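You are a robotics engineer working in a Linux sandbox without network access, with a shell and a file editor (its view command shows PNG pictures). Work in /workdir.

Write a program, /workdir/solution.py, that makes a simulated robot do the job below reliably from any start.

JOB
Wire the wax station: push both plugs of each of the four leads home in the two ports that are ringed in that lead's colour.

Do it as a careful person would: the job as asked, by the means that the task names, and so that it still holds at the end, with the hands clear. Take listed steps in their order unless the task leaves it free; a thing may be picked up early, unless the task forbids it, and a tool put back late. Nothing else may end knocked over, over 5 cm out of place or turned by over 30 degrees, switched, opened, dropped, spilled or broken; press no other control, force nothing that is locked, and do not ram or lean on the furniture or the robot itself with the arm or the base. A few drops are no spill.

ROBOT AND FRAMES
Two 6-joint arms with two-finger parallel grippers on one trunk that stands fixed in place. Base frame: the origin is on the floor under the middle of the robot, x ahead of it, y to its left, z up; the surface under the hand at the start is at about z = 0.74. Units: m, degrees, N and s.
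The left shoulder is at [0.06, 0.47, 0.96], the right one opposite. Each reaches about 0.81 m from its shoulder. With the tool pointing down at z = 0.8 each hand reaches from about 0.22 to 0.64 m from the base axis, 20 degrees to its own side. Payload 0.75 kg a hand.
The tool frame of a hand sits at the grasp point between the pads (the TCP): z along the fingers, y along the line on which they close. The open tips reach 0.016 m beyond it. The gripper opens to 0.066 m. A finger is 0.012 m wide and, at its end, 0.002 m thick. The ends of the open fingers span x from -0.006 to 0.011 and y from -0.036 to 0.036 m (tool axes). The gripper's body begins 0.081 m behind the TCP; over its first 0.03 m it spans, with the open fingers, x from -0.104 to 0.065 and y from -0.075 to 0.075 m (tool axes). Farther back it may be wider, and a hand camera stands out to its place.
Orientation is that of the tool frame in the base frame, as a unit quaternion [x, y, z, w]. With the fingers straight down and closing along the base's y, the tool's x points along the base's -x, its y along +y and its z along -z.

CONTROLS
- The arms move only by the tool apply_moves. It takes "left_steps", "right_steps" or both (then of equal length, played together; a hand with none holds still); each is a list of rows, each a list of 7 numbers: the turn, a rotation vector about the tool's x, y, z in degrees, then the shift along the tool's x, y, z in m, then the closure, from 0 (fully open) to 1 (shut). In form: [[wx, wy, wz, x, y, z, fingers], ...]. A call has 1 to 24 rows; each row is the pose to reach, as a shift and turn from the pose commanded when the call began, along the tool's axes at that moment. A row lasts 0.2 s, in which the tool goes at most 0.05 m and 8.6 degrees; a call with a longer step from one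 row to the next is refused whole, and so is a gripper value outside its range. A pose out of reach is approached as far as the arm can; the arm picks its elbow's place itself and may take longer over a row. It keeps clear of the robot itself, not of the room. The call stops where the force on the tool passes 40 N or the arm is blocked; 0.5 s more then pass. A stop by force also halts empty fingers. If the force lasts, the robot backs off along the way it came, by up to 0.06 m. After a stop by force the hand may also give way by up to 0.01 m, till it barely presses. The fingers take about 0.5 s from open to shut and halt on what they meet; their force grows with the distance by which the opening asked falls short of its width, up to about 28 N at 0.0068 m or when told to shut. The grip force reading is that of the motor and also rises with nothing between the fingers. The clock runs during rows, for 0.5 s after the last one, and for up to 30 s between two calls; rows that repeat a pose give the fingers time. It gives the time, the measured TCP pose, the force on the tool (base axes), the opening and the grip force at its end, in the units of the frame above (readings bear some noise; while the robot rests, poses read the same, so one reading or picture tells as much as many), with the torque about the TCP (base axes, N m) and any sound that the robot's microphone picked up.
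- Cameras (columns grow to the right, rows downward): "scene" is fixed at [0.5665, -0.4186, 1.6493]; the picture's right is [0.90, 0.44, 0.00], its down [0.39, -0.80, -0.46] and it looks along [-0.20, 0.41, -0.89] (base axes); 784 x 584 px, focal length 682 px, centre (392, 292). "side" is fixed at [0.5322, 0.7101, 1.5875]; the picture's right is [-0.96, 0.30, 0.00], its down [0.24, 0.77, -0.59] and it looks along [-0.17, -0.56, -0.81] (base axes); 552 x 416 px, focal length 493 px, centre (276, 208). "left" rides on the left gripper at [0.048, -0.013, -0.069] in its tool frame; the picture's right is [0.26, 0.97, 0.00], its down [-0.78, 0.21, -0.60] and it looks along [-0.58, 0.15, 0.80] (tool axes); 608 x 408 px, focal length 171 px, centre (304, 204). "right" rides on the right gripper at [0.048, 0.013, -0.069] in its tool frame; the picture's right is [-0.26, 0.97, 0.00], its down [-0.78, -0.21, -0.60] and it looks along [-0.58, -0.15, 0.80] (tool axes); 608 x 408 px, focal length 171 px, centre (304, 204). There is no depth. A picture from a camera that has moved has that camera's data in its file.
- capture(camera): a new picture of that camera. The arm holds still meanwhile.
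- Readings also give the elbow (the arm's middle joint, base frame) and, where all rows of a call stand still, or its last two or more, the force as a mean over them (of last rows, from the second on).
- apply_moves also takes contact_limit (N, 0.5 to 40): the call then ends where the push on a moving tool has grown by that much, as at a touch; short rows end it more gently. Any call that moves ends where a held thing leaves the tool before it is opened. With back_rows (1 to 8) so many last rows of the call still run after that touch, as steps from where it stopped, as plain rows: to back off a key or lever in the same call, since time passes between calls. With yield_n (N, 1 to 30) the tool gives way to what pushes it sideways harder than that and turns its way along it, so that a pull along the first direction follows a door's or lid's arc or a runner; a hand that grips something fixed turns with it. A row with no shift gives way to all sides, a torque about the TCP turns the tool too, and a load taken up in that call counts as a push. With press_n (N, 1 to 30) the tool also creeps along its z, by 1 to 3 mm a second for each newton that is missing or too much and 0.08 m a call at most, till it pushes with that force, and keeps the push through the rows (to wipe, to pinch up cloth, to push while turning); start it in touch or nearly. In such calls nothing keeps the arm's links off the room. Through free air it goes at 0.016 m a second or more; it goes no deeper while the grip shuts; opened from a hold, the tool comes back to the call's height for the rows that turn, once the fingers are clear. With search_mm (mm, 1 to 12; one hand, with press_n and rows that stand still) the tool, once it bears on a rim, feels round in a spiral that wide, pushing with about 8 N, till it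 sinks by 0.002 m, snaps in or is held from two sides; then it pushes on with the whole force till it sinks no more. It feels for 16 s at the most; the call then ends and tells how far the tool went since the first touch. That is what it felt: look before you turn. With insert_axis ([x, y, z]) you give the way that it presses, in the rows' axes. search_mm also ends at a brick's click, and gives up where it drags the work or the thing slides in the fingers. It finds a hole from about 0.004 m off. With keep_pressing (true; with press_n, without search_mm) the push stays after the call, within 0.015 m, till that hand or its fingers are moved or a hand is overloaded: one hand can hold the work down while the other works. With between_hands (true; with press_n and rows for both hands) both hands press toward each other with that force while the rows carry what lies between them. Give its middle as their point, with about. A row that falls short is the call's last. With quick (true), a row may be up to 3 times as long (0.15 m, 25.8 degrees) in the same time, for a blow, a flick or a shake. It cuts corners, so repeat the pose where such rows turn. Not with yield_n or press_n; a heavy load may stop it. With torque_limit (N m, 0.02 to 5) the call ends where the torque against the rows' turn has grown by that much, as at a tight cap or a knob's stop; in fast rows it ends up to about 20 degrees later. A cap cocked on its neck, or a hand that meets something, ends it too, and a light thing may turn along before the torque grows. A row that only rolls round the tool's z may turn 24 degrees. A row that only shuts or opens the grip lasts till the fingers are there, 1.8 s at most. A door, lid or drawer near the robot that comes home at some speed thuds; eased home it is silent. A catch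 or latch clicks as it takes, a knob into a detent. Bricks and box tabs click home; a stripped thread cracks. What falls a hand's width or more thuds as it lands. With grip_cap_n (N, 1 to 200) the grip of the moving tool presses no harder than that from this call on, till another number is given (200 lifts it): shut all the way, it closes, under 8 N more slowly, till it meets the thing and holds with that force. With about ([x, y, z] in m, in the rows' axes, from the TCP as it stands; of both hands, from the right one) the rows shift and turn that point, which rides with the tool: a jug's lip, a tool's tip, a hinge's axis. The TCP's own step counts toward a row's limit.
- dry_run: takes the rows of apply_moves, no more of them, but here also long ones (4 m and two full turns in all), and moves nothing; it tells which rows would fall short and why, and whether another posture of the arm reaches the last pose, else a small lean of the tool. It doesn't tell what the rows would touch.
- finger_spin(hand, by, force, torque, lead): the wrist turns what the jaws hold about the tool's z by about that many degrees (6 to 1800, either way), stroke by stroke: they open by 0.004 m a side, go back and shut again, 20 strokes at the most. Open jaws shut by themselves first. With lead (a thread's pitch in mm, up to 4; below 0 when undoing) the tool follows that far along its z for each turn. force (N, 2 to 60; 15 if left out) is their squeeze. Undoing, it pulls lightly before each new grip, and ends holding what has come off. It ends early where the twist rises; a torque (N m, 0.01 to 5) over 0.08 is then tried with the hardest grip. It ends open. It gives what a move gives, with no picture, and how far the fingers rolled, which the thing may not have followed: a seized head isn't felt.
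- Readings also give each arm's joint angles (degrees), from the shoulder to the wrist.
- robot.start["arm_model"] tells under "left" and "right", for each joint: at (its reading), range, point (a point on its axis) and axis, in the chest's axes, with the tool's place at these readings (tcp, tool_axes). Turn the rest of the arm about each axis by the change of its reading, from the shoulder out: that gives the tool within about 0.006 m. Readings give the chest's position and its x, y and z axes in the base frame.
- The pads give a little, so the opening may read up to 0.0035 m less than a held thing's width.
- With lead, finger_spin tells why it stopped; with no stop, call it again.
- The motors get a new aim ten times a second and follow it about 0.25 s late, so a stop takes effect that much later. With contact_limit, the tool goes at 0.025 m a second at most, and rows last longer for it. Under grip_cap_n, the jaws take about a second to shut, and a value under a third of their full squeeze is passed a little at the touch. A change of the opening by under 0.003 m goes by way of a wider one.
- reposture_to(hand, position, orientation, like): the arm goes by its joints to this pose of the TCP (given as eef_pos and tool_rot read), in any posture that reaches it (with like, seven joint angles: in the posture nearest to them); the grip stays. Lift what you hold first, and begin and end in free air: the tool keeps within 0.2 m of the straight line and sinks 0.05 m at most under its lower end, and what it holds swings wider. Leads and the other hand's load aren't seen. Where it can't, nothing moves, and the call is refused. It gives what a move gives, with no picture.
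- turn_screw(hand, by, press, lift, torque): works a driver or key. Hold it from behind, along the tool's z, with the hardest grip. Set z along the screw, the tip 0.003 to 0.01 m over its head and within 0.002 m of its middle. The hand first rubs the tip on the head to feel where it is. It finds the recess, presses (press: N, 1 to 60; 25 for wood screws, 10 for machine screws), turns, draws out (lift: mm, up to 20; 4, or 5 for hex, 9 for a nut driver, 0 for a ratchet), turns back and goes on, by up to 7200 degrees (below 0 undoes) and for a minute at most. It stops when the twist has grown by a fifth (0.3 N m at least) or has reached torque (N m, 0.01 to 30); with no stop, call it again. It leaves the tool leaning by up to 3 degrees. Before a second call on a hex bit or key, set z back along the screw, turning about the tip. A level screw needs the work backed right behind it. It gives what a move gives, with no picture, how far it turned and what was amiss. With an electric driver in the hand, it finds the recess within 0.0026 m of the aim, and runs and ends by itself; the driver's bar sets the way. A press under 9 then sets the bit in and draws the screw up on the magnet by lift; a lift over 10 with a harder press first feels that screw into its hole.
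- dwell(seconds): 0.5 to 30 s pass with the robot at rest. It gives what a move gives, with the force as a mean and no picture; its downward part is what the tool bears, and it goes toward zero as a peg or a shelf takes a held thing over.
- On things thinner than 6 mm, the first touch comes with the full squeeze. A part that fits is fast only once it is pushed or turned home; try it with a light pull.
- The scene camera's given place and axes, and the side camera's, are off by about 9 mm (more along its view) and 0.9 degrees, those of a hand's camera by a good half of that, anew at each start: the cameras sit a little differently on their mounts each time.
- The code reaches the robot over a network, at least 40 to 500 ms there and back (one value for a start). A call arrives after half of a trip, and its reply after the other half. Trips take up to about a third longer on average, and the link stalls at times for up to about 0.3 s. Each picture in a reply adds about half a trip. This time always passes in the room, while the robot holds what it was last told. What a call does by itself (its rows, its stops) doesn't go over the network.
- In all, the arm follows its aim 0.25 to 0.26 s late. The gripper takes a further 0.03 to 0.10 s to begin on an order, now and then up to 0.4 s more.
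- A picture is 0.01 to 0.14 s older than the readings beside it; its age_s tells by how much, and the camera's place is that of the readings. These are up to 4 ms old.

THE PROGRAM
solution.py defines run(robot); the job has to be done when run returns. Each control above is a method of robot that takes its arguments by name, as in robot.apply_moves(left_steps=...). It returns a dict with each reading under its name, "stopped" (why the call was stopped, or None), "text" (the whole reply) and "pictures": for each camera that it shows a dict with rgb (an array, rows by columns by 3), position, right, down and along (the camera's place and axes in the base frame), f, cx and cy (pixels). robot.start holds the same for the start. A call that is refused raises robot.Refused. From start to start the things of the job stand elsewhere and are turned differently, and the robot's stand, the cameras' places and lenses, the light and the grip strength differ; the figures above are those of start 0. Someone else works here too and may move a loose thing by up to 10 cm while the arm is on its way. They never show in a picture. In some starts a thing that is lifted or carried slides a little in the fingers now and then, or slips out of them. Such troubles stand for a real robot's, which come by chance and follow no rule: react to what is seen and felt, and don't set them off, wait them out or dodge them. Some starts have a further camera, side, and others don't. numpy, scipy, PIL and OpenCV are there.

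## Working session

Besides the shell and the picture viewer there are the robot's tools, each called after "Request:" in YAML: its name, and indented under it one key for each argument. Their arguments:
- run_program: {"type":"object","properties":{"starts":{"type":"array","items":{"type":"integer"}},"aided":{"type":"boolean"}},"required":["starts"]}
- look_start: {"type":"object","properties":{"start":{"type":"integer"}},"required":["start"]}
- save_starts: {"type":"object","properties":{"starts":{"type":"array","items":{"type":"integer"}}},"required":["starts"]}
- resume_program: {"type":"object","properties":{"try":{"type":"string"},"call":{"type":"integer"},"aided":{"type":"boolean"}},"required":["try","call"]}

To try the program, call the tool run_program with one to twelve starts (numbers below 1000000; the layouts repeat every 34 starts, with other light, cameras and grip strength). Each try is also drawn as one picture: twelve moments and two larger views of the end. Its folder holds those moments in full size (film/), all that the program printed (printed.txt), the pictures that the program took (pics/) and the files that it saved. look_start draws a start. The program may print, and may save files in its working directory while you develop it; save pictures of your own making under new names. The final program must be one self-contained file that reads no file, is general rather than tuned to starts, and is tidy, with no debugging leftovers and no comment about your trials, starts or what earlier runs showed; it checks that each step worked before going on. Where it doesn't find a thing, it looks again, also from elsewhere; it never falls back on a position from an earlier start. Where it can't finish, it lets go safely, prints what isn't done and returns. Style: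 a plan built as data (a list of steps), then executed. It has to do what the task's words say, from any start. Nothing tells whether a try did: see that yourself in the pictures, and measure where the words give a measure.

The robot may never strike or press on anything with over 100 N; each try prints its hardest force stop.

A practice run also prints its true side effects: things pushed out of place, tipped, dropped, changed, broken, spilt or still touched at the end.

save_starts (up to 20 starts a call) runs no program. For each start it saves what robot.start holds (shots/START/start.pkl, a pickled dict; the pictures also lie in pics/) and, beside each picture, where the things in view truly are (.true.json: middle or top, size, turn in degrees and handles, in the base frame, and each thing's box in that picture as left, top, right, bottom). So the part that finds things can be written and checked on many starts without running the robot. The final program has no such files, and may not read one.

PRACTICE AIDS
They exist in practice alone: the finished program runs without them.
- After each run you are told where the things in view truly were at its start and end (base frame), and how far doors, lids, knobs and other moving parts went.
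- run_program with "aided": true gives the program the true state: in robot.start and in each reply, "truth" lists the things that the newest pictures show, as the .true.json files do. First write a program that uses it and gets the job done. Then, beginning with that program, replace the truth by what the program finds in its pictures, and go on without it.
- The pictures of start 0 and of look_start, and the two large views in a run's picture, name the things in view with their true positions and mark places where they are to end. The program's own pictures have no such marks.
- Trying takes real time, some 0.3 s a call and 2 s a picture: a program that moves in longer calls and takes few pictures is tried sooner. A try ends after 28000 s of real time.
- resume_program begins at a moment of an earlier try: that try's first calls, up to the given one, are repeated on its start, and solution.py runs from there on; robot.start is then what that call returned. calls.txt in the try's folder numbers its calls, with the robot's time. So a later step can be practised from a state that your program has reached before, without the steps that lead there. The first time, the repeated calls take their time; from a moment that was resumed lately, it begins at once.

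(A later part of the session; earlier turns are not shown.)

```bash
cd /workdir; cat src/20_arm.py; cat src/30_vision.py
```

```text
# ---------------------------------------------------------------- the arms

def strides(side, joints):
    """Size of each step of a joint path, as a share of what one row may cover."""
    positions, axes = forward(side, joints)
    turns = Rotation.from_matrix(transposed(axes[:-1]) @ axes[1:]).magnitude()
    return np.maximum(norm(np.diff(positions, axis=0)) / 0.05, turns / (8.6 * DEG)) + 1e-9


def resample(path, way, marks):
    return np.array([np.interp(marks, way, column) for column in path.T]).T


class Arm:
    """One arm, with its calibration and a model of its soft joints.

    Friction makes each joint trail its command by its play, against the sense of its last motion.
    What is left over is learned as the sag.
    """

    def __init__(self, robot, side):
        self.robot, self.side, self.name = robot, side, NAMES[side]
        self.errors = np.zeros(12)
        self.sense, self.sag = np.zeros(6), np.zeros(6)
        self.closure = 0.0
        self.read(robot.start)
        self.aim = self.joints

    def read(self, reply):
        axes = Rotation.from_quat(reply[f"{self.name}_tool_rot"]).as_matrix()
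        self.joints = inverse(self.side, np.array(reply[f"{self.name}_eef_pos"]), axes)
        self.gap = reply[f"{self.name}_finger_gap"]

    def pose(self, joints=None):
        """True tool pose at these joint readings, or at the present ones."""
        return forward(self.side, (self.joints if joints is None else joints) + self.errors[:6])

    def solve(self, position, axes):
        """Joint readings at which the tool truly has this pose."""
        return inverse(self.side, position, axes) - self.errors[:6]

    def look(self):
        view = View(self, self.robot.capture(camera=self.name)["pictures"][self.name])
        self.joints = view.joints
        return view

    def send(self, aims, gap=None):
        """Commands these joint angles in turn, while the fingers go to the gap. Gives what was heard."""
        if not np.isfinite(aims).all():
            raise Setback(f"out of the {self.name} arm's reach")
        closure = self.closure if gap is None else 1 - gap / FULL_GAP
        path = np.vstack([self.aim, aims])
        way = np.r_[0, np.cumsum(np.ceil(strides(self.side, path) / 0.95))]
        path = resample(path, way, np.arange(1, way[-1] + 1))
        closures = np.interp(np.arange(1, len(path) + 1), [0, max(len(path) - 2, 1)], [self.closure, closure])
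        heard = ""
        for first in range(0, len(path), 24):
            part = slice(first, first + 24)
            origin, start = forward(self.side, self.aim)
            positions, axes = forward(self.side, path[part])
            turns = Rotation.from_matrix(start.T @ axes).as_rotvec(degrees=True)
            rows = np.c_[turns, (positions - origin) @ start, closures[part]]
            reply = self.robot.apply_moves(**{f"{self.name}_steps": rows.tolist()})
            self.read(reply)
            self.aim, self.closure = path[part][-1], closures[part][-1]
            heard += str(reply.get("heard") or "")
            if reply["stopped"]:
                self.aim, self.sag = self.joints, np.zeros(6)
                raise Setback(f"the {self.name} arm {reply['stopped']}")
        return heard

    def follow(self, path, gap=None, pace=0.85, free=True):
        """Moves along a joint path, leading each joint by its play. In free air it learns the sag."""
        path = np.vstack([self.joints, path])
        if not np.isfinite(path).all():
            raise Setback(f"out of the {self.name} arm's reach")
        way = np.r_[0, np.cumsum(strides(self.side, path))]
        speeds = np.r_[0.5, np.ones(max(int(way[-1] / pace - 0.7), 0)), 0.7, 0.35, 0.15, 0]
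        aims, anchor = [], self.joints
        for joints in resample(path, way, way[-1] * np.cumsum(speeds) / speeds.sum()):
            moved = abs(joints - anchor) > 0.1 * DEG
            self.sense = np.where(moved, np.sign(joints - anchor), self.sense)
            anchor = np.where(moved, joints, anchor)
            aims.append(joints + self.sense * JOINT_PLAY + self.sag)
        self.send(aims, gap)
        if free:
            self.sag = self.sag + 0.6 * (path[-1] - self.joints)

    def shift(self, offset, pace=0.3):
        position, axes = self.pose()
        self.follow(self.solve(position + np.linspace(0, 1, 6)[1:, None] * offset, axes), pace=pace, free=False)

    def senses(self, position, axes, onward):
        return np.sign(self.solve(position + 0.01 * onward, axes) - self.solve(position, axes))

    def settle(self, position, axes, onward, within):
        """Comes to rest at a nearby pose, every joint already leaning the way the tool goes next."""
        goal, sense = self.solve(position, axes), self.senses(position, axes, onward)
        run_up = np.array([-0.5, -0.5, -0.3, -0.12, 0, 0, 0])[:, None] * DEG
        lean = np.array([-1, -1, 1, 1, 1, 1, 1])[:, None] * JOINT_PLAY
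        for _ in range(3):
            aims = goal + sense * (run_up + lean) + self.sag
            self.send(np.vstack([(self.aim + aims[0]) / 2, aims]))
            self.sense, self.sag = sense, self.sag + 0.8 * (goal - self.joints)
            if norm(np.cross(position - self.pose()[0], onward)) < within:
                return

    def advance(self, position, axes, onward, force=0.0, rows=2):
        """Goes on to a pose and pushes there along onward, without drifting sideways."""
        goal = self.solve(position, axes)
        lever = (self.pose(goal + 1e-6 * np.eye(6))[0] - position) / 1e-6
        self.sense = self.senses(position, axes, onward)
        aim = goal + self.sag + self.sense * JOINT_PLAY * (0.7 if force else 1) + force * lever @ onward / JOINT_STIFFNESS
        return self.send(self.aim + np.r_[np.linspace(0, 1, rows + 1)[1:], 1][:, None] * (aim - self.aim))

    def relax(self):
        self.send(np.tile(self.joints + self.sag, (2, 1)))

    def grip(self, gap):
        self.send(np.tile(self.aim, (3, 1)), gap)


# ---------------------------------------------------------------- seeing

def sample(image, pixels):
    return ndimage.map_coordinates(image, [pixels[..., 1], pixels[..., 0]], order=1, mode="nearest")


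class View:
    """A hand camera's picture, with the joint angles at which it was taken."""

    def __init__(self, arm, picture):
        self.arm, self.gap = arm, arm.gap
        self.rgb = picture["rgb"].astype(np.float32) / 255
        self.focal, self.middle = picture["f"], np.array([picture["cx"], picture["cy"]]) - 0.5
        place, turn = camera_mount(arm.side)
        axes = np.c_[picture["right"], picture["down"], picture["along"]] @ turn.T
        self.joints = inverse(arm.side, np.array(picture["position"]) - axes @ place, axes)
        hue, saturation, value = cv2.split(cv2.cvtColor(self.rgb, cv2.COLOR_RGB2HSV))
        hue = (hue + 60) % 360 - 60
        vivid = (saturation > 0.42) & (saturation * value > 0.12)
        self.masks = {colour: vivid & (hue > low) & (hue < high) for colour, (low, high) in HUES.items()}
        self.position, self.axes = camera_pose(arm.side, self.joints, arm.errors)

    def signal(self, colour, gamma=2.2):
        return self.rgb ** gamma @ np.float32(TINTS[colour])

    def project(self, points):
        local = (points - self.position) @ self.axes
        return self.middle + self.focal * local[..., :2] / np.maximum(local[..., 2:], 1e-3)

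    def clear(self, fingers=(1, -1), plugs=(), margin=2):
        """Mask of the part of the picture that these fingers and plugs do not hide."""
        position, axes = self.arm.pose(self.joints)
        mask = np.zeros(self.rgb.shape[:2], np.uint8)
        mask[1:-1, 1:-1] = 1
        solids = [position + finger_points(self.gap, side) @ axes.T for side in fingers]
        solids += [points for points in (plug.points(PLUG_WHOLE) for plug in plugs)
                   if ((points - self.position) @ self.axes[:, 2]).min() > 0.01]
        for points in solids:
            cv2.fillConvexPoly(mask, cv2.convexHull(np.int32(np.round(self.project(points)))), 0)
        return cv2.erode(mask, np.ones((2 * margin + 1,) * 2, np.uint8))

    def local_rays(self, pixels):
        flat = (pixels - self.middle) / self.focal
        return np.concatenate([flat, np.ones_like(flat[..., :1])], axis=-1)


def ellipse_through(points):
    """Middle and the matrix that maps the unit circle onto the ellipse."""
    middle, size, angle = cv2.fitEllipse(np.float32(points))
    return np.array(middle), about(Z, angle * DEG)[:2, :2] * np.array(size) / 2


def circle(count):
    angles = np.arange(count) * 2 * np.pi / count
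    return np.c_[np.cos(angles), np.sin(angles)]


def ring_edges(signal, contour):
    """Sub-pixel points on the inner and outer edge of a whole ring, or None if it is no ring."""
    middle, shape = ellipse_through(contour)
    if not 4 < min(norm(shape.T)) <= max(norm(shape.T)) < 65:
        return None
    spokes, scale = circle(24) @ shape.T, np.linspace(0.25, 1.4, 47)
    profile = sample(signal, middle + spokes[:, None] * scale[:, None])
    profile -= np.median(profile[:, (scale > 0.72) & (scale < 0.9)].max(axis=1)) / 2
    on, rows = profile > 0, np.arange(len(spokes))
    if on[:, 0].any() or on[:, -1].any() or not on.any(axis=1).all():
        return None
    first, last = on.argmax(axis=1), len(scale) - 1 - on[:, ::-1].argmax(axis=1)
    inner, outer = (scale[k] + (scale[k + step] - scale[k]) * profile[rows, k]
                    / (profile[rows, k] - profile[rows, k + step]) for k, step in ((first, -1), (last, 1)))
    edges = middle + spokes * np.array([inner, outer])[..., None]
    middle, shape = ellipse_through(edges[1])
    rough = norm((edges[1] - middle) @ np.linalg.pinv(shape).T).std()
    ratio = inner / outer
    return edges[:, ::2] if rough < 0.025 and 0.4 < np.median(ratio) < 0.7 and ratio.std() < 0.07 else None


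@dataclass(eq=False)
class Sighting:
    """A ring in one picture: rays to its inner and outer edge, in the camera's axes."""
    side: int
    joints: np.ndarray
    focal: float
    colour: str
    rays: np.ndarray

    def place(self, errors):
        """Where the ring is, going by its apparent size."""
        rim = unit(self.rays[1])
        distance = 2 * RING_RADII[1] / norm(rim - np.roll(rim, len(rim) // 2, axis=0)).max()
        position, axes = camera_pose(self.side, self.joints, errors)
        return position + distance * axes @ unit(rim.mean(axis=0))


def find_rings(view):
    for colour, mask in view.masks.items():
        signal = view.signal(colour)
        contours, tree = cv2.findContours(np.uint8(mask), cv2.RETR_CCOMP, cv2.CHAIN_APPROX_NONE)
        for k, contour in enumerate(contours):
            has_hole = tree[0, k, 2] >= 0 and tree[0, k, 3] < 0
            edges = ring_edges(signal, contour) if has_hole and len(contour) >= 24 else None
            if edges is not None:
                yield Sighting(view.arm.side, view.joints, view.focal, colour, view.local_rays(edges))


@dataclass(eq=False)
class Port:
    colour: str
    position: np.ndarray
    axis: np.ndarray = field(default_factory=X.copy)
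    sightings: list = field(default_factory=list)
    filled: bool = False

    def plug(self, depth=0.0, roll=0.0):
        """A plug in line with the port, its front at this depth behind the face."""
        return Plug(self.colour, self.position + (depth - PLUG_HALF) * self.axis,
                    frame_along(self.axis) @ about(X, roll))


class Row:
    """The row of ports, and the calibration of the arms on their rings."""

    def __init__(self, arms):
        self.arms, self.ports, self.strays = arms, [], []
        self.table, self.inward, self.blur = 0.74, X, 0.2

    def note(self, view):
        self.strays += find_rings(view)

    def discover(self):
        """Takes the two best attested places of each colour as its ports; tells if all are found."""
        self.strays += [sighting for port in self.ports for sighting in port.sightings]
        self.ports = []
        for colour in HUES:
            places = np.array([s.place(self.arms[s.side].errors) for s in self.strays if s.colour == colour])
            places = places.reshape(-1, 3)
            places = places[abs(places[:, 2] - self.table - PORT_HEIGHT) < 0.05]
            for _ in range(2):
                near = norm(places[:, None] - places) < 0.05
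                if len(places):
                    middle = np.median(places[near[near.sum(axis=1).argmax()]], axis=0)
                    self.ports.append(Port(colour, middle))
                    places = places[norm(places - middle) > 0.08]
        self.ports.sort(key=lambda port: -port.position[1])
        return len(self.ports) == 2 * len(HUES)

    def calibrate(self, reach=0.02):
        """Fits the ports' places and the arms' errors to the edges of all rings seen."""
        for sighting in list(self.strays):
            place = sighting.place(self.arms[sighting.side].errors)
            for port in self.ports:
                if port.colour == sighting.colour and not port.filled and norm(port.position - place) < reach:
                    port.sightings.append(sighting)
                    self.strays.remove(sighting)
                    break
        owner, seen = zip(*[(k, s) for k, port in enumerate(self.ports) for s in port.sightings])
        owner, count = np.array(owner), len(self.ports)
        sides, joints, focal, rays = (np.array([getattr(s, name) for s in seen])
                                      for name in ("side", "joints", "focal", "rays"))
        spread = np.r_[np.array([1, 1.5, 1.5, 3, 3, 3]) * DEG, [0.004] * 3, [0.5 * DEG] * 3]

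        def unpack(x):
            return dict(zip(self.arms, x[:24].reshape(2, 12))), x[24:-1].reshape(count, 4), x[-1]

        def row_yaw(places):
            return -np.arctan(np.polyfit(places[:, 1], places[:, 0], 1)[0])

        def misfit(x):
            errors, places, blur = unpack(x)
            origin, world = np.zeros((len(seen), 3)), np.zeros_like(rays)
            for side in self.arms:
                own = sides == side
                origin[own], axes = camera_pose(side, joints[own], errors[side])
                world[own] = rays[own] @ transposed(axes)[:, None]
            normal = about(Z, places[owner, 3])[:, None, None, :, 0]
            centre = (places[owner, :3] - origin)[:, None, None]
            facing = (world * normal).sum(axis=-1)
            depth = (centre * normal).sum(axis=-1) / facing
            hits = world * depth[..., None] - centre
            radial = unit(hits - hits.mean(axis=2, keepdims=True))
            scale = focal[:, None, None] / depth * facing / norm(np.cross(np.cross(normal, radial), world))
            pixels = ((hits * radial).sum(axis=-1) - RING_RADII[:, None]) * abs(scale) + np.array([[blur], [-blur]])
            return np.r_[(pixels / (1 + (pixels / 0.8) ** 2) ** 0.25).ravel(), x[:24] / np.tile(spread, 2),
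                         np.diff(places[:, 2]) / 0.0004, (places[:, 3] - row_yaw(places)) / DEG, blur / 0.3]

        start = np.r_[np.ravel([arm.errors for arm in self.arms.values()]),
                      np.ravel([[*port.position, heading(port.axis)] for port in self.ports]), self.blur]
        errors, places, self.blur = unpack(least_squares(misfit, start, x_scale="jac", ftol=1e-5, max_nfev=25).x)
        for side, arm in self.arms.items():
            arm.errors = errors[side]
        for port, place in zip(self.ports, places):
            port.position, port.axis = place[:3], about(Z, place[3])[:, 0]
        self.table, self.inward = places[:, 2].mean() - PORT_HEIGHT, about(Z, row_yaw(places))[:, 0]


def barrel(*sections):
    """Points on circles round the x axis, each given by its place on the axis and its radius."""
    return np.vstack([np.c_[np.full(32, place), radius * circle(32)] for place, radius in sections])


PLUG_BODY = barrel((-PLUG_HALF, PLUG_RADIUS), (PLUG_HALF, PLUG_RADIUS))
PLUG_BOOT = barrel((-PLUG_HALF, 0.0045), (-PLUG_HALF - BOOT_LENGTH, 0.003))
PLUG_WHOLE = np.vstack([PLUG_BODY, PLUG_BOOT, barrel((PLUG_HALF + PIN_LENGTH, 0.002))])


def outline(solid, pixels, count):
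    """Evenly spaced points of a convex solid on its outline in a picture, with the outward normals."""
    corner = cv2.convexHull(np.float32(pixels), returnPoints=False)[:, 0]
    following = np.roll(corner, -1)
    sides = pixels[following] - pixels[corner]
    way = np.r_[0, np.cumsum(norm(sides))]
    edge, share = np.divmod(np.interp(np.arange(count) * way[-1] / count, way, np.arange(len(way))), 1)
    edge = edge.astype(int)
    points = solid[corner[edge]] + share[:, None] * (solid[following[edge]] - solid[corner[edge]])
    return points, unit(sides[edge][:, ::-1] * [1, -1])


def depth_inside(corners, pixels):
    """How far pixels lie inside the convex hull of corners; negative outside."""
    hull = cv2.convexHull(np.float32(corners))
    return np.array([cv2.pointPolygonTest(hull, (float(u), float(v)), True) for u, v in pixels])


def trace(signal, pixels, normals, reach):
    """How far along each normal the signal falls most steeply, and by how much."""
    steps = np.arange(-reach - 2, reach + 2.1, 0.25)
    profile = sample(signal, pixels[:, None] + normals[:, None] * steps[:, None])
    fall = -ndimage.gaussian_filter1d(profile, 2.5, axis=1, order=1, mode="nearest") * 10
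    beyond = np.roll(profile, -8, axis=1).clip(0)
    score = (fall - beyond) * (1 - 0.4 * (steps / reach) ** 2)
    peak = (fall >= np.roll(fall, 1, axis=1)) & (fall >= np.roll(fall, -1, axis=1)) & (abs(steps) <= reach)
    best = np.where(peak, score, -9).argmax(axis=1).clip(1, len(steps) - 2)
    rows = np.arange(len(pixels))
    before, top, after = (fall[rows, best + k] for k in (-1, 0, 1))
    offset = steps[best] + 0.125 * np.clip((after - before) / np.maximum(2 * top - before - after, 1e-6), -1, 1)
    return offset, np.where(peak[rows, best], top - beyond[rows, best], 0)


def robust_step(x, slope, miss, trust, reach):
    """Gauss-Newton step on edge distances in pixels, for unknowns with a standard normal prior."""
    weight = trust / (1 + (miss / (0.3 * reach)) ** 2) ** 2
    return x + np.linalg.solve(slope * weight @ slope.T + np.eye(len(x)), slope * weight @ miss - x)


@dataclass(eq=False)
class Plug:
    """The middle of a plug's body, and its axes with x towards the pin."""
    colour: str
    centre: np.ndarray
    axes: np.ndarray
    fresh: bool = True

    def moved(self, position, axes):
        return Plug(self.colour, position + axes @ self.centre, axes @ self.axes)

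    def seen_from(self, position, axes):
        return self.moved(-axes.T @ position, axes.T)

    def points(self, solid):
        return self.centre + solid @ self.axes.T

    def front(self):
        return self.centre + PLUG_HALF * self.axes[:, 0]


def fit_plug(view, guess, spread, clear, starts=((0, 0, 0, 0, 0),), reaches=(6, 4, 2.5, 2, 2)):
    """Fits a plug's outline to the clear part of a picture; gives it and the share of outline found.

    spread is the uncertainty of the guess: along its three axes, then in turn about its y and z.
    starts are the departures from the guess, in the same terms, from which the fit is tried.
    """
    signal, spread = view.signal(guess.colour, gamma=1.4), np.array(spread)

    def place(x):
        return Plug(guess.colour, (x * spread)[:3], rot(np.r_[0, (x * spread)[3:]])).moved(guess.centre, guess.axes)

    def show(x, solid):
        return view.project(place(x).points(solid))

    def fit(x):
        for reach in reaches:
            body, boot = show(x, PLUG_BODY), show(x, PLUG_BOOT)
            (on_body, body_out), (on_boot, boot_out) = outline(PLUG_BODY, body, 64), outline(PLUG_BOOT, boot, 24)
            keep = np.r_[depth_inside(boot, show(x, on_body)) < -1.5,
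                         (depth_inside(body, show(x, on_boot)) < -1.5) & (on_boot[:, 0] > PLUG_BOOT[-1, 0] + 0.001)]
            points, normals = np.r_[on_body, on_boot], np.r_[body_out, boot_out]
            keep &= sample(clear, show(x, points)) > 0
            if keep.sum() < 20:
                return -np.inf, 0.0, x
            points, normals = points[keep], normals[keep]
            offset, strength = trace(signal, show(x, points), normals, reach)
            edges, trust = show(x, points) + offset[:, None] * normals, np.clip(strength / 0.04 - 0.5, 0, 1)
            for _ in range(3):
                pixels = show(x, points)
                miss = ((edges - pixels) * normals).sum(axis=1)
                slope = np.array([((show(x + 1e-3 * e, points) - pixels) * normals).sum(axis=1) for e in np.eye(5)])
                x = robust_step(x, slope * 1e3, miss, trust, reach)
        found = float(np.mean(trust * np.exp(-(miss / 1.2) ** 2)))
        return found - 0.004 * x @ x, found, x

    _, found, x = max((fit(np.array(start) / spread) for start in starts), key=lambda result: result[0])
    return place(x), found


def ring_offset(view, port, clear):
    """How far a port truly lies from its reckoned place, within its face, from the arcs in view."""
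    across = frame_along(port.axis)[:, 1:].T
    spokes = np.r_[circle(48), circle(48)] @ across
    radii, outward = np.repeat(RING_RADII, 48)[:, None], np.repeat([-1e-4, 1e-4], 48)[:, None]
    points = port.position + radii * spokes
    pixels = view.project(points)
    tangent = view.project(points + 1e-4 * np.cross(port.axis, spokes)) - pixels
    normals = unit(tangent[:, ::-1] * [1, -1])
    normals *= np.sign(((view.project(points + outward * spokes) - pixels) * normals).sum(axis=1))[:, None]
    offset, strength = trace(view.signal(port.colour), pixels, normals, 4)
    trust = np.clip(strength / 0.02 - 0.5, 0, 1) * (sample(clear, pixels) > 0)
    slope = np.array([((view.project(points + 0.001 * way) - pixels) * normals).sum(axis=1) for way in across])
    x = np.zeros(2)
    for reach in (8, 5, 3, 2, 2):
        x = robust_step(x, slope, offset - x @ slope, trust, reach)
    return 0.001 * x @ across
```

```bash
cd /workdir; cat src/40_table.py; cat dev/mk.sh dev/hook.py dev/lib.py dev/lg.py dev/resume.py
```

```text
# ---------------------------------------------------------------- the table

def patch(along, across):
    """Points that fill a rectangle given in millimetres, on both sides of a plug's axis."""
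    half = np.array(list(itertools.product(*(np.arange(a, b + 0.1, 1.5) for a, b in (along, across))))) / 1000
    return np.r_[half, half * [1, -1]]


# Where a plug lying along x shows its colour from above, and where it does not.
PLUG_PATTERN = [(patch((-12, 12), (1.5, 4.5)), 1.0), (patch((-25, -16), (0.75, 0.75)), 0.35),
                (patch((17, 23), (1.5, 4.5)), -0.35), (patch((-12, 12), (10.5, 12)), -0.5),
                (patch((-23, -18.5), (6.5, 8)), -0.2)]


class Table:
    """What lies on the table: a map of the leads' colours from above, and the loose plugs."""
    CELL, CORNER, SHAPE = 0.0015, np.array([0.14, -0.81]), (380, 1080)

    def __init__(self, row):
        self.row, self.plugs = row, []
        self.cover = {colour: np.zeros(self.SHAPE, np.float32) for colour in HUES}

    def read(self, layer, places):
        return sample(layer, ((places[..., :2] - self.CORNER) / self.CELL)[..., ::-1])

    def others(self, colour):
        return np.max([layer for name, layer in self.cover.items() if name != colour], axis=0)

    def blocks(self):
        """The devices, seated plugs and the robot's stand, as (origin, axes, low corner, high corner)."""
        ports = self.row.ports
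        blocks = [(np.zeros(3), np.eye(3), (-0.3, -0.8, 0.7), (0.175, 0.8, 0.833))]
        blocks += [(shoulder(side), np.eye(3), (-width, -width, -0.2), (width, width, top))
                   for side in NAMES for width, top in ((0.118, -0.105), (0.07, 0.08))]
        if not ports:
            return blocks + [(np.zeros(3), np.eye(3), (0.46, -0.8, 0.7), (0.8, 0.8, 0.92))]
        for port in ports:
            place = port.position, frame_along(port.axis)
            blocks.append((*place, (0, -0.049, -0.1), (0.12, 0.049, 0.042)))
            if min(norm(port.position - end.position) for end in (ports[0], ports[-1])) < 0.08:
                blocks.append((*place, (0.014, -0.04, -0.1), (0.12, 0.04, 0.125)))
            if port.filled:
                blocks.append((*place, (-0.05, -0.008, -0.012), (0, 0.008, 0.008)))
        return blocks

    def clearance(self, points):
        """Least distance of each set of points from all that stands fixed, the table aside."""
        least = np.inf
        for origin, axes, low, high in self.blocks():
            local = (points - origin) @ axes
            beyond = np.maximum(low - local, local - high)
            least = np.minimum(least, (norm(beyond.clip(0)) + beyond.max(axis=-1).clip(max=0)).min(axis=-1))
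        return least

    def study(self, view):
        """Brings the map and the list of loose plugs up to date where the picture shows the table."""
        level = self.row.table + PLUG_RADIUS
        cells = self.CORNER + self.CELL * np.moveaxis(np.indices(self.SHAPE), 0, -1)
        near = norm(cells - view.position[:2]) < 1.1 * (view.position[2] - level)
        points = np.c_[cells[near], np.full(near.sum(), level)]
        clear = view.clear(plugs=[port.plug() for port in self.row.ports if port.filled])
        pixels = view.project(points)
        shown = (sample(clear, pixels) > 0) & (self.clearance(points[:, None]) > 0)
        seen = np.zeros(self.SHAPE, bool)
        seen[near] = shown
        for colour, mask in view.masks.items():
            self.cover[colour][seen] = sample(np.float32(mask), pixels[shown])
        found = [plug for colour in HUES for plug in self.find_plugs(view, clear, colour, seen)]
        kept = [plug for plug in self.plugs
                if not sample(clear, view.project(plug.points(PLUG_WHOLE))).all()
                or not self.read(np.float32(near), plug.points(PLUG_WHOLE)).all()]
        self.plugs = []
        for plug in found + kept:
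            same = [other for other in self.plugs if other.colour == plug.colour]
            wanted = sum(port.colour == plug.colour and not port.filled for port in self.row.ports)
            if len(same) < wanted and all(norm(other.centre - plug.centre) > 0.012 + 0.03 * (plug in kept) for other in same):
                self.plugs.append(plug)

    def find_plugs(self, view, clear, colour, seen):
        """Plugs of one colour in the part of the map just seen, the surest first."""
        own = self.cover[colour] * seen
        body = np.maximum(own, 0.7 * self.others(colour))
        thick = (cv2.blur(own, (7, 7)) > 0.72)
        labels, count = ndimage.label(thick)
        turns = about(Z, np.arange(36) * 10 * DEG)
        nudges = np.array(list(itertools.product(np.arange(-9, 10, 1.5) / 1000, repeat=2)))
        found = []
        for cell in ndimage.center_of_mass(thick, labels, range(1, count + 1)):
            middles = self.CORNER + self.CELL * np.array(cell) + nudges
            score = sum(weight * self.read(body if weight > 0 else own,
                                           middles[:, None, None] + points @ transposed(turns[:, :2, :2])).mean(axis=-1)
                        for points, weight in PLUG_PATTERN)
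            where, turn = np.unravel_index(score.argmax(), score.shape)
            if score.max() > 0.85:
                guess = Plug(colour, np.r_[middles[where], self.row.table + PLUG_RADIUS], turns[turn])
                plug, share = fit_plug(view, guess, (0.003, 0.003, 0.002, 0.06, 0.12), clear, reaches=(3, 2, 2))
                if share > 0.4:
                    found.append((share + score.max(), plug))
        return [plug for _, plug in sorted(found, key=lambda pair: -pair[0])]

    def crowding(self, plug, points, layer):
        """Share of these points, given in a plug's own axes, at which the layer shows something."""
        turn = about(Z, heading(plug.axes[:, 0]))[:2, :2]
        return float(self.read(layer, plug.centre[:2] + points @ turn.T).mean())
#!/bin/bash
# mk.sh [extra files]: builds solution.py with the development hook
cd /workdir; cat src/*.py "$@" dev/hook.py > solution.py; python3 -c "import solution"


# ================================================================ development only
import builtins, pickle, time, traceback
np.set_printoptions(precision=4, suppress=True, linewidth=200)
DEV = dict(log=[], pics=0, t=0.0, views=[])
def dbg(*a):
    with open('dbg.txt', 'a') as f: builtins.print(f"[{len(DEV['log'])} t={DEV['t']:.0f} p={DEV['pics']}]", *a, file=f)
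class Recorder:
    def __init__(s, robot): s._r = robot; s.start = robot.start; s.Refused = robot.Refused; DEV['robot'] = s; s.truth = robot.start.get('truth')
    def __getattr__(s, name):
        def call(**kw):
            r = getattr(s._r, name)(**kw); e = dict(r); e['pictures'] = {}
            for c, p in r['pictures'].items():
                DEV['pics'] += 1; e['pictures'][c] = dict(p, rgb=cv2.imencode('.png', p['rgb'], [cv2.IMWRITE_PNG_COMPRESSION, 1])[1])
            DEV['t'] = r.get('t', DEV['t']); DEV['log'].append((name, kw, e)); s.truth = r.get('truth', s.truth)
            if r['stopped']: dbg('STOP', r['stopped'])
            return r
        return call
_run = run
def run(robot):
    try: _run(Recorder(robot))
    except BaseException: dbg(traceback.format_exc()); raise
    finally: pickle.dump(dict(start={k: v for k, v in robot.start.items()}, log=DEV['log'], extra=DEV.get('extra')), open('log.pkl', 'wb'))
import sys,glob,pickle,types,os
import numpy as np, cv2
np.set_printoptions(precision=4,suppress=True,linewidth=200)
exec(''.join(open(f).read() for f in sorted(glob.glob('/workdir/src/*.py'))))
def rundir(r): return sorted(glob.glob(f'/workdir/runs/{r}*'))[0]
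def load(r):
    L=pickle.load(open(rundir(r)+'/log.pkl','rb')); P=[None]; last=L['start']
    for name,kw,e in L['log']:
        if 'left_eef_pos' in e: last=e
        for c,p in e['pictures'].items(): P.append((c,p,last))
    L['P']=P; return L
def pic(L,i):
    c,p,last=L['P'][i]; return dict(p,rgb=cv2.imdecode(p['rgb'],1))
def mkview(L,i,errors=None):
    c,p,last=L['P'][i]; s=1 if c=='left' else -1
    arm=Arm(types.SimpleNamespace(start=last),s); arm.errors=(errors or L['extra']['errors'])[s]
    v=View(arm,pic(L,i)); arm.joints=v.joints; return v
def sheet(ims,nc,out='/workdir/dev/a.png'):
    ims=list(ims)
    while len(ims)%nc: ims.append(ims[0]*0)
    cv2.imwrite(out,np.vstack([np.hstack(ims[i:i+nc]) for i in range(0,len(ims),nc)]))
def track(L):
    """commanded and measured joints after each move"""
    st=L['start']; cmd={}; out=[]
    def meas(e,h): return np.array(e[h+'_eef_pos']),Rotation.from_quat(e[h+'_tool_rot']).as_matrix()
    for h in ('left','right'): cmd[h]=meas(st,h)
    for i,(name,kw,e) in enumerate(L['log'],1):
        for h,s in (('left',1),('right',-1)):
            if name=='apply_moves' and h+'_steps' in kw:
                r=np.array(kw[h+'_steps'][-1]); p,R=cmd[h]; cmd[h]=(p+R@r[3:6],R@rot(r[:3]*DEG))
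                out.append(dict(i=i,s=s,aim=inverse(s,*cmd[h]),q=inverse(s,*meas(e,h)),F=np.array(e[h+'_force']),T=np.array(e[h+'_torque']),n=len(kw[h+'_steps'])))
    return out
def jac(s,q):
    p,R=forward(s,q); P,Rs=forward(s,q+1e-6*np.eye(6)); return np.r_[(P-p).T,Rotation.from_matrix(Rs@R.T).as_rotvec().T]/1e-6
def overlay(v,c,F,half=45,sc=4,label='',draw=True):
    m=np.round(v.project(c)).astype(int); im=(v.rgb[:,:,::-1]*255).astype(np.uint8); im=cv2.copyMakeBorder(im,half,half,half,half,0)
    m=np.clip(m,0,[607,407]); im=cv2.resize(im[m[1]:m[1]+2*half,m[0]:m[0]+2*half],None,fx=sc,fy=sc,interpolation=cv2.INTER_CUBIC)
    for S in (PLUG_BODY,PLUG_BOOT) if draw else ():
        uv=v.project(c+S@F.T); h=cv2.convexHull(np.float32((uv-m+half+0.5)*sc-0.5))
        cv2.polylines(im,[np.int32(h*16)],True,(255,0,255),1,cv2.LINE_AA,4)
    im=im[::-1,::-1].copy(); cv2.putText(im,label,(5,20),0,0.6,(0,255,255),2); return im
"""lg.py run scale ncol crop(x0,y0,x1,y1|-) picture numbers..."""
exec(open('/workdir/dev/lib.py').read())
L=load(sys.argv[1]); sc=float(sys.argv[2]); nc=int(sys.argv[3]); crop=sys.argv[4]; ims=[]
idx=[k for a in sys.argv[5:] for k in (range(int(a.split('-')[0]),int(a.split('-')[1])+1) if '-' in a else [int(a)])]
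for i in idx:
    n=L['P'][i][0]; im=pic(L,i)['rgb'][:,:,::-1]
    im=im[::-1,::-1] if n in('left','right') else cv2.resize(im,(608,408))
    if crop!='-': x0,y0,x1,y1=map(int,crop.split(',')); im=im[y0:y1,x0:x1]
    im=cv2.resize(im,None,fx=sc,fy=sc,interpolation=cv2.INTER_CUBIC if sc>1 else cv2.INTER_AREA)
    cv2.putText(im,str(i),(5,20),0,0.7,(0,255,255),2); ims.append(im)
sheet(ims,nc)


def restore(robot, tag, call):
    import glob
    L = pickle.load(open(glob.glob(f'/workdir/runs/{tag}*')[0] + '/log.pkl', 'rb')); E = L['extra']
    arms = {s: Arm(robot, s) for s in (1, -1)}; row = Row(arms); DEV['extra'] = E
    row.ports = [Port(*p) for p in E['ports']]; row.table = row.ports[0].position[2] - PORT_HEIGHT
    for s, arm in arms.items():
        arm.errors = E['errors'][s]; h = arm.name; st = L['start']
        p, R = np.array(st[h + '_eef_pos']), Rotation.from_quat(st[h + '_tool_rot']).as_matrix()
        for name, kw, e in L['log'][:call]:
            if name == 'apply_moves' and h + '_steps' in kw:
                r = np.array(kw[h + '_steps'][-1]); p, R = p + R @ r[3:6], R @ rot(r[:3] * DEG); arm.closure = r[6]
        arm.aim = inverse(s, p, R)
    return arms, row
def go(arm, p, R, **kw):
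    q = arm.solve(np.array(p), R); assert np.isfinite(q).all(); arm.follow(np.linspace(arm.joints, q, 20)[1:], **kw)
def extra(r): return [l for l in r['text'].split('\n') if not l.startswith(('left', 'right', 'chest', 't:'))]
def true_plugs(robot, colour):
    robot.capture(camera='scene'); T = robot.truth; T = T['things'] if isinstance(T, dict) else T
    return [(t['centre'], t.get('tilt')) for t in T if t['name'] == colour + ' plug']
TILT = 30 * DEG
```

View /workdir/start0/pics/000_scene.png

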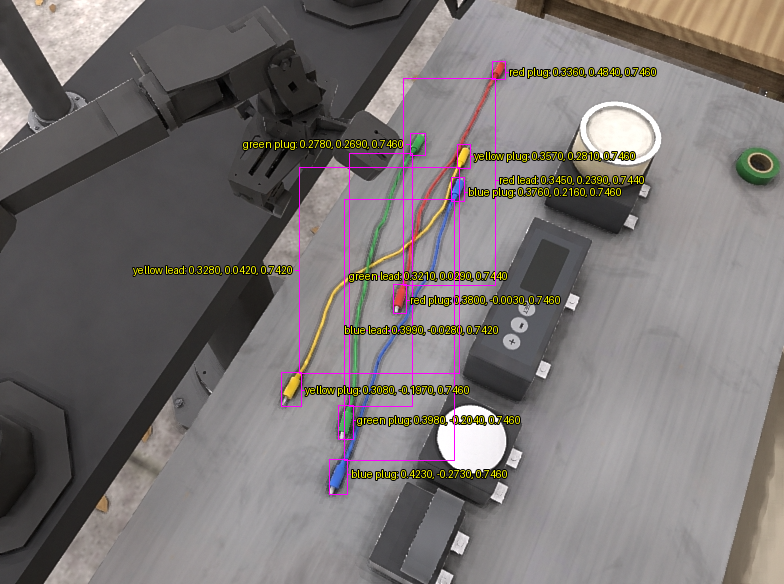

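View /workdir/start0/pics/000_side.png

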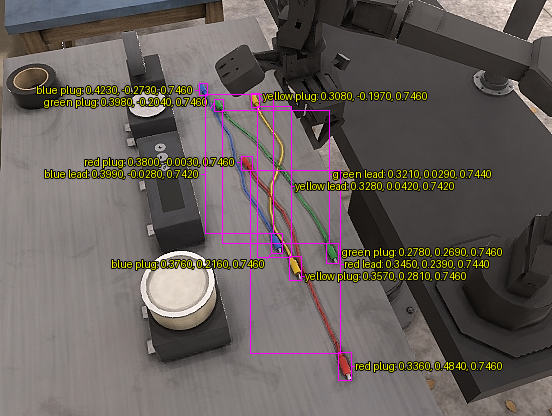

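```bash
cd /workdir; cat dev/exp2.py dev/exp3.py dev/design.py; ls shots | head -50; ls shots/0 shots/0/pics; cat shots/0/pics/000_scene.true.json | head -c 3000; ls runs/010_start0; cat runs/010_start0/dbg.txt | head -70
```

```text
def go(arm, p, R, **kw):
    q = arm.solve(np.array(p), R); assert np.isfinite(q).all(); arm.follow(np.linspace(arm.joints, q, 20)[1:], **kw)
def prelude(robot):
    arms = {s: Arm(robot, s) for s in (1, -1)}; row = Row(arms)
    for s, arm in arms.items(): go(arm, [0.32, 0.45 * s, 1.02], attitude(0, 0))
    for s, arm in arms.items():
        for x, y, z, yaw, tilt in [(.36, .33, .90, -60, 10), (.36, .2, .86, 0, 5), (.38, .15, .89, -65, 25), (.38, .05, .89, 0, 20), (.44, .08, .84, 0, 25), (.36, .03, .87, 60, 10), (.43, .1, .88, 50, 30), (.43, .3, .88, -50, 30), (.40, .3, .88, 10, 22), (.44, .25, .84, 0, 25), (.32, .45, 1.02, 0, 0)]:
            go(arm, [x, y * s, z], attitude(yaw * s * DEG, tilt * DEG)); n = len(row.strays); row.note(arm.look())
    row.discover(); row.calibrate(0.06); row.calibrate()
    for p in row.ports: dbg(p.colour, p.position, heading(p.axis) / DEG, len(p.sightings))
    for arm in arms.values(): dbg(arm.errors[:6] / DEG, arm.errors[6:9], arm.errors[9:] / DEG)
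    DEV['extra'] = dict(errors={s: a.errors for s, a in arms.items()}, table=row.table, ports=[(p.colour, p.position, p.axis) for p in row.ports], plugs={})
    return arms, row
def true_plug(robot, colour, sign=1):
    robot.capture(camera='scene'); T = robot.truth; T = T['things'] if isinstance(T, dict) else T
    c = min((np.array(t['centre']) for t in T if t['name'] == colour + ' plug'), key=lambda c: sign * c[1])
    e = min((np.array(k) for t in T if t['name'] == colour + ' lead' for k in t['corners']), key=lambda k: norm(k - c))
    return c, unit((c - e) * [1, 1, 0])
GRIP = np.array([0.0025, 0, 0.0125]); TILT = 30 * DEG
def run(robot):
    arms, row = prelude(robot); arm = arms[-1]
    for colour in ('yellow', 'blue'):
        c, a = true_plug(robot, colour); c[2] = row.table + PLUG_RADIUS; F = frame_along(a); first = DEV['pics'] + 1
        for yaw, tilt, h in ((-90, 30, .05), (-90, 10, .03), (-45, 20, .03), (0, 20, .03), (0, 0, .02), (45, 20, .03), (90, 20, .03), (100, 0, .02), (-90, 0, .02)):
            R = attitude(yaw * DEG, tilt * DEG); go(arm, c + h * Z + 0.012 * attitude(yaw * DEG, 0)[:, 0] * -1 - R @ GRIP, R, gap=0.05); row.note(arm.look())
        DEV['extra']['plugs'][colour] = (c, F, list(range(first, DEV['pics'] + 1)))
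        arm.shift(0.05 * Z)
    for h, sp in ((0.05, 0.006), (0.018, 0.003)):
        R = attitude(heading(F[:, 0]), TILT); p = c + h * Z - R @ GRIP
        if h > 0.03: go(arm, p + 0.03 * Z, R, gap=0.024)
        arm.settle(p, R, -Z); v = arm.look()
        c, F, qual = fit_plug(v, colour, c, F, np.array([sp, sp, 0.0003, 0.02, 0.15]), (10, 6, 4, 2.5, 2)); dbg('plug', c, F[:, 0], qual, 'miss', (arm.pose()[0] - p) * 1000)
    R = attitude(heading(F[:, 0]), TILT); p = c - R @ GRIP + 0.002 * F[:, 0]
    arm.follow(arm.line(p - 0.004 * Z, R), pace=0.005, free=False); dbg('down', (arm.pose()[0] - p) * 1000, arm.force); arm.look()
    arm.grip(0); dbg('gap', arm.gap); P, R = arm.pose(); lc0, lF0 = R.T @ (c - P), R.T @ F; lc0[1] = 0; dbg('prior', lc0, lF0[:, 0])
    def inhand():
        v = arm.look(); P, R = arm.pose(); c, F, qual = fit_plug(v, colour, P + R @ lc0, R @ lF0, np.array([.001, .001, .0003, .06, .04]))
        dbg('inhand', R.T @ (c - P), (R.T @ F)[:, 0], qual); return R.T @ (c - P), R.T @ F
    inhand(); arm.shift(0.07 * Z); lc, lF = inhand()
    port = [p for p in row.ports if p.colour == colour][-1]
    def at(depth, up=0, left=0):
        R = frame_along(port.axis) @ frame_along(apply(attitude(0, TILT), lF[:, 0])).T @ attitude(0, TILT)
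        return port.position + (depth - PLUG_HALF) * port.axis + up * Z + left * Y - R @ lc, R
    go(arm, *at(-0.06, 0.03))
    def front():
        P, R = arm.pose(); return np.round((P + R @ (lc + PLUG_HALF * lF[:, 0]) - port.position) * 1000, 1)
    for up, left in [(0, 0), (-1, 0), (-2, 0), (-3, 0), (1, 0), (2, 0), (-1, 1), (-1, -1), (-1, 2), (-1, -2), (0, 1), (0, -1), (-2, 1), (-2, -1)]:
        arm.settle(*at(-0.02, up / 1000, left / 1000), port.axis); a = front(); out = []
        for d in (-0.012, -0.008, -0.005, -0.002):
            r = arm.follow(arm.line(*at(d, up / 1000, left / 1000)), pace=0.004, free=False); out += [front(), arm.force]
        dbg(up, left, a, *out, [l for l in r['text'].split('\n') if not l.startswith(('left', 'right', 'chest', 't:'))]); inhand()
        arm.follow(arm.line(*at(-0.025, up / 1000, left / 1000)), pace=0.006, free=False)
def run(robot):
    arms, row = restore(robot, '009', 110); arm = arms[-1]; colour = 'blue'
    arm.sag = np.array([-0.03, -0.25, 0.22, -1.0, -0.1, 0.8]) * DEG
    lc, lF = np.array([-0.0002, 0.0001, 0.0124]), attitude(0, TILT).T
    port = [p for p in row.ports if p.colour == colour][-1]
    def at(depth, up=0, left=0):
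        R = frame_along(port.axis) @ lF.T
        return port.position + (depth - PLUG_HALF) * port.axis + up * Z + left * Y - R @ lc, R
    def front():
        P, R = arm.pose(); return np.round((P + R @ (lc + PLUG_HALF * lF[:, 0]) - port.position) * 1000, 1)
    go(arm, *at(-0.03, 0.0, 0.001), pace=0.04); arm.settle(*at(-0.016, 0, 0.001), port.axis); dbg(front(), arm.sag / DEG)
    r = arm.follow(arm.line(*at(-0.006, 0, 0.001)), pace=0.004, free=False); dbg(front(), arm.force); arm.look()
    def jac(q):
        return (forward(arm.side, q + 1e-6 * np.eye(6))[0] - forward(arm.side, q)[0]).T / 1e-6
    K = np.array([85, 220, 240, 60, 130, 30.])
    for F in (3, 6, 9, 12, 15, 18, 21, 24, 12, 0, -3, -6, -9, -12, -15, -18):
        d = front()[0] / 1000; q = arm.solve(*at(d, 0, 0.001)); sense = np.sign(arm.solve(*at(d + 0.003, 0, 0.001)) - q) * np.sign(F)
        aim = q + arm.sag + sense * JOINT_PLAY * 0.7 + jac(q).T @ (F * port.axis) / K
        r = arm.send(np.array([(arm.aim + aim) / 2, aim, aim]), np.ones(3)); dbg(F, front(), arm.force, extra(r))
        if F in (24, 0): arm.look(); dbg(true_plugs(robot, colour))
    arm.look()
exec(open('/workdir/dev/lib.py').read())
rng=np.random.default_rng(0)
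YS=np.array([.354,.294,.138,.082,.026,-.03,-.166,-.296])
place,turn=camera_mount(1)
def mask(gap):
    m=np.ones((408,608),np.uint8)
    for s in (1,-1):
        l=(finger_points(gap,s)-place)@turn; uv=[303.5,203.5]+171.2*l[:,:2]/np.maximum(l[:,2:],1e-3); cv2.fillConvexPoly(m,cv2.convexHull(np.int32(uv)),0)
    return cv2.erode(m,np.ones((7,7),np.uint8),borderValue=0)
M=mask(0.0)
cands=[]
for x,z in ((.32,.83),(.36,.83),(.36,.87),(.40,.88),(.43,.92),(.36,.92),(.40,.96),(.44,.97)):
  for y in (-.03,.05,.13,.22,.3,.4):
    for yaw in (-90,-60,-30,0,30,60,90):
      for tilt in (5,25,40):
        p=np.array([x,y,z]); R=attitude(yaw*DEG,tilt*DEG); q=inverse(1,p,R); H=p+hand_points(0)@R.T
        if joint_margin(q)>10*DEG and not ((H[:,0]>0.44)&(H[:,2]<0.94)).any(): cands.append(((x,y,z,yaw,tilt),q))
print(len(cands))
lay=[(0.51,0,1),(0.51,0,-1),(.47,.1,1),(.57,-.1,1),(.56,.1,-1),(.48,-.1,-1),(.57,.12,1),(.51,.1,-1)]
ring=np.c_[np.zeros(8),circle(8)]*RING_RADII[1]
def obs(q,e,P):
    C,A=camera_pose(1,q,e); l=(P[:,None]+ring-C)@A; return [303.5,203.5]+171.2*l[...,:2]/np.maximum(l[...,2:],1e-3),l
N=12+24; infos=[];vis=[];tests=[];priors=[]
spread=np.r_[np.array([1,1.5,1.5,3,3,3])*DEG,[.004]*3,[.5*DEG]*3]
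for fx,dy,mir in lay:
    P=np.c_[np.full(8,fx),(YS+dy)*mir,np.full(8,.7855)]; I=[];V=[]
    for c,q in cands:
        uv,l=obs(q,np.zeros(12),P); u=np.int32(uv); ok=(l[...,2]>0.02).all(1)&(u[...,0]>=0).all(1)&(u[...,0]<608).all(1)&(u[...,1]>=0).all(1)&(u[...,1]<408).all(1)
        ok&=M[u[...,1].clip(0,407),u[...,0].clip(0,607)].all(1); d=uv-uv.mean(1,keepdims=True); sv=np.linalg.svd(d,compute_uv=False); ok&=(sv[:,1]>11)&(sv[:,0]<110)&(sv[:,0]<2.6*sv[:,1])
        J=np.zeros((8,8,2,N))
        if ok.any():
            for k in range(12): J[...,k]=(obs(q,1e-6*np.eye(12)[k],P)[0]-uv)/1e-6
            for k in range(3):
                D=(obs(q,np.zeros(12),P+1e-6*np.eye(3)[k])[0]-uv)/1e-6
                for j in range(8): J[j,...,12+3*j+k]=D[j]
        J=J[ok].reshape(-1,N)/0.7; I.append(J.T@J); V.append(ok)
    pr=np.diag(np.r_[1/spread**2,[1/.02**2]*24])
    for j in range(7):
        g=np.zeros(N); g[14+3*j]=1; g[17+3*j]=-1; pr+=np.outer(g,g)/.0004**2
    T=[]
    for j in range(8):
        if P[j,1]>-0.05:
            for p,R in ((P[j]-[.02,0,-.01],attitude(0,.5,0.3*(P[j,1]<.1))),(P[j]*[.7,1,.97],attitude(-1.5,.5)),(P[j]*[.7,1,.97],attitude(1.5,.5))):
                q=inverse(1,p,R)
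                if joint_margin(q)<0: continue
                G=np.zeros((3,N)); G[:,:6]=((forward(1,q+1e-6*np.eye(6))[0]-p)/1e-6).T; G[:,12+3*j:15+3*j]=-np.eye(3); T.append(G)
    G=np.zeros((3,N)); G[:,6:9]=np.eye(3); G[:,9:]=0; G[:,9:12]=np.cross(np.eye(3),[0,0,.0125]-place).T; T=np.vstack(T); tests.append(T.T@T/len(T)+G.T@G/3)
    infos.append(np.array(I)); vis.append(np.array(V)&True); priors.append(pr); 
    vis[-1]=(vis[-1],P[:,1]>-0.02)
def score(sel):
    s=0;miss=0
    for I,(V,need),T,pr in zip(infos,vis,tests,priors):
        s+=np.sqrt(np.trace(np.linalg.solve(pr+I[sel].sum(0),T)))*1000; miss+=np.maximum(2-V[sel].sum(0),0)[need].sum()
    return s/len(lay)+0.05*miss,miss
for n in (6,7):
    sel=[]
    for k in range(n): sel.append(min(range(len(cands)),key=lambda c:score(sel+[c])[0]))
    for it in range(2):
        for k in range(n): sel[k]=min(range(len(cands)),key=lambda c:score(sel[:k]+sel[k+1:]+[c])[0])
    print(n,score(sel),[cands[c][0] for c in sel],[np.mean([v[0][c].sum() for v in vis]) for c in sel])
0
1
10
11
12
13
14
15
16
17
18
19
2
20
21
22
23
24
25
26
27
28
29
3
30
31
32
33
4
5
6
7
8
9
shots/0:
pics
start.pkl

shots/0/pics:
000_left.json
000_left.png
000_left.true.json
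000_right.json
000_right.png
000_right.true.json
000_scene.json
000_scene.png
000_scene.true.json
000_side.json
000_side.png
000_side.true.json
{"time_s": 0.0, "things": [{"name": "green lead", "centre": [0.321, 0.029, 0.744], "corners": [[0.279, 0.248, 0.746], [0.393, -0.183, 0.746], [0.393, -0.183, 0.746], [0.279, 0.248, 0.746]], "top_z": 0.746, "box": [349, 153, 412, 406]}, {"name": "green plug", "centre": [0.278, 0.269, 0.746], "size": [0.013, 0.013, 0.048], "yaw": -179.0, "tilt": 90, "foot_top_z": [0.738, 0.755], "box": [410, 133, 425, 155]}, {"name": "green plug", "centre": [0.398, -0.204, 0.746], "size": [0.013, 0.013, 0.048], "yaw": 14.0, "tilt": 90, "foot_top_z": [0.738, 0.755], "box": [338, 405, 353, 439]}, {"name": "red lead", "centre": [0.345, 0.239, 0.744], "corners": [[0.336, 0.463, 0.746], [0.376, 0.018, 0.746], [0.376, 0.018, 0.746], [0.336, 0.463, 0.746]], "top_z": 0.746, "box": [403, 78, 495, 285]}, {"name": "red plug", "centre": [0.336, 0.484, 0.746], "size": [0.013, 0.013, 0.048], "yaw": 180.0, "tilt": 90, "foot_top_z": [0.739, 0.754], "box": [492, 61, 505, 79]}, {"name": "red plug", "centre": [0.38, -0.003, 0.746], "size": [0.013, 0.013, 0.048], "yaw": 12.0, "tilt": 90, "foot_top_z": [0.739, 0.754], "box": [393, 284, 406, 313]}, {"name": "blue lead", "centre": [0.399, -0.028, 0.742], "corners": [[0.378, 0.195, 0.746], [0.421, -0.251, 0.746], [0.421, -0.251, 0.746], [0.378, 0.195, 0.746]], "top_z": 0.746, "box": [344, 199, 454, 460]}, {"name": "blue plug", "centre": [0.376, 0.216, 0.746], "size": [0.013, 0.013, 0.048], "yaw": -178.0, "tilt": 90, "foot_top_z": [0.74, 0.753], "box": [451, 177, 464, 201]}, {"name": "blue plug", "centre": [0.423, -0.273, 0.746], "size": [0.013, 0.013, 0.048], "yaw": 7.0, "tilt": 90, "foot_top_z": [0.74, 0.753], "box": [329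, 459, 347, 494]}, {"name": "yellow lead", "centre": [0.328, 0.042, 0.742], "corners": [[0.307, -0.173, 0.746], [0.307, -0.173, 0.746], [0.359, 0.257, 0.746], [0.359, 0.257, 0.746]], "top_z": 0.746, "box": [299, 167, 459, 373]}, {"name": "yellow plug", "centre": [0.357, 0.281, 0.746], "size": [0.013, 0.013, 0.052], "yaw": 8.0, "tilt": 90, "foot_top_z": [0.74, 0.753], "box": [457, 144, 470, 168]}, {"name": "yellow plug", "centre": [0.308, -0.197, 0.746], "size": [0.013, 0.013, 0.052], "yaw": 155.0, "tilt": 90, "foot_top_z": [0.74, 0.753], "box": [281, 372, 301, 406]}]}calls.txt
dbg.txt
film
film.png
log.pkl
pics
printed.txt
solution.py
[5 t=240 p=0] [-16.8  -0.3  -0. ] [-0.0529 -0.1533 -0.2038 -1.1161  0.0031  0.7134]
[6 t=242 p=0] [-7.2  0.9 -0.3] [-11.5  -8.3   6.2]
[8 t=243 p=1] 3 [-6.7  0.8 -0.3] [-9.3 -5.2  3.5] []
[9 t=244 p=1] 6 [-6.4  0.9 -0.6] [-11.9  -5.6   2.5] []
[10 t=246 p=1] 9 [-5.6  1.  -0.5] [-11.6  -2.2   2.2] []
[11 t=247 p=1] 12 [-5.3  1.1 -0.5] [-16.8  -6.3   1.1] []
[12 t=248 p=1] 15 [-3.2  0.9 -0.2] [-15.5  -3.1  -1. ] []
[13 t=249 p=1] 18 [-1.2  0.9 -0.3] [-19.2  -3.8  -0.6] ['heard: snap']
[14 t=250 p=1] 21 [-1.1  0.9 -0.3] [-23.9  -4.    0.3] []
[15 t=251 p=1] 24 [-0.9  0.8 -0.3] [-28.7  -4.1   0.8] []
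[17 t=251 p=3] [([0.375, 0.206, 0.747], 90), ([0.496, -0.17, 0.785], 91)]
[18 t=253 p=3] 12 [-0.9  0.6 -0.2] [-18.7  -6.    2.2] []
[19 t=254 p=3] 0 [-1.   0.5 -0.2] [-2.7 -0.2  3.3] []
[21 t=254 p=5] [([0.375, 0.206, 0.747], 90), ([0.496, -0.17, 0.785], 91)]
[22 t=255 p=5] -3 [-1.1  0.4 -0.1] [ 3.5  1.2 -0.8] []
[23 t=256 p=5] -6 [-1.2  0.4 -0.2] [6.  1.2 0. ] []
[24 t=258 p=5] -9 [-1.3  0.3 -0.1] [ 9.4  1.7 -1.1] []
[25 t=259 p=5] -12 [-1.4  0.2 -0.1] [11.1  1.3 -1.6] []
[26 t=260 p=5] -15 [-2.7  0.3 -0.1] [11.4 -2.1  0.7] []
[27 t=261 p=5] -18 [-3.5  0.2 -0.2] [13.6 -0.1  2.1] []
```

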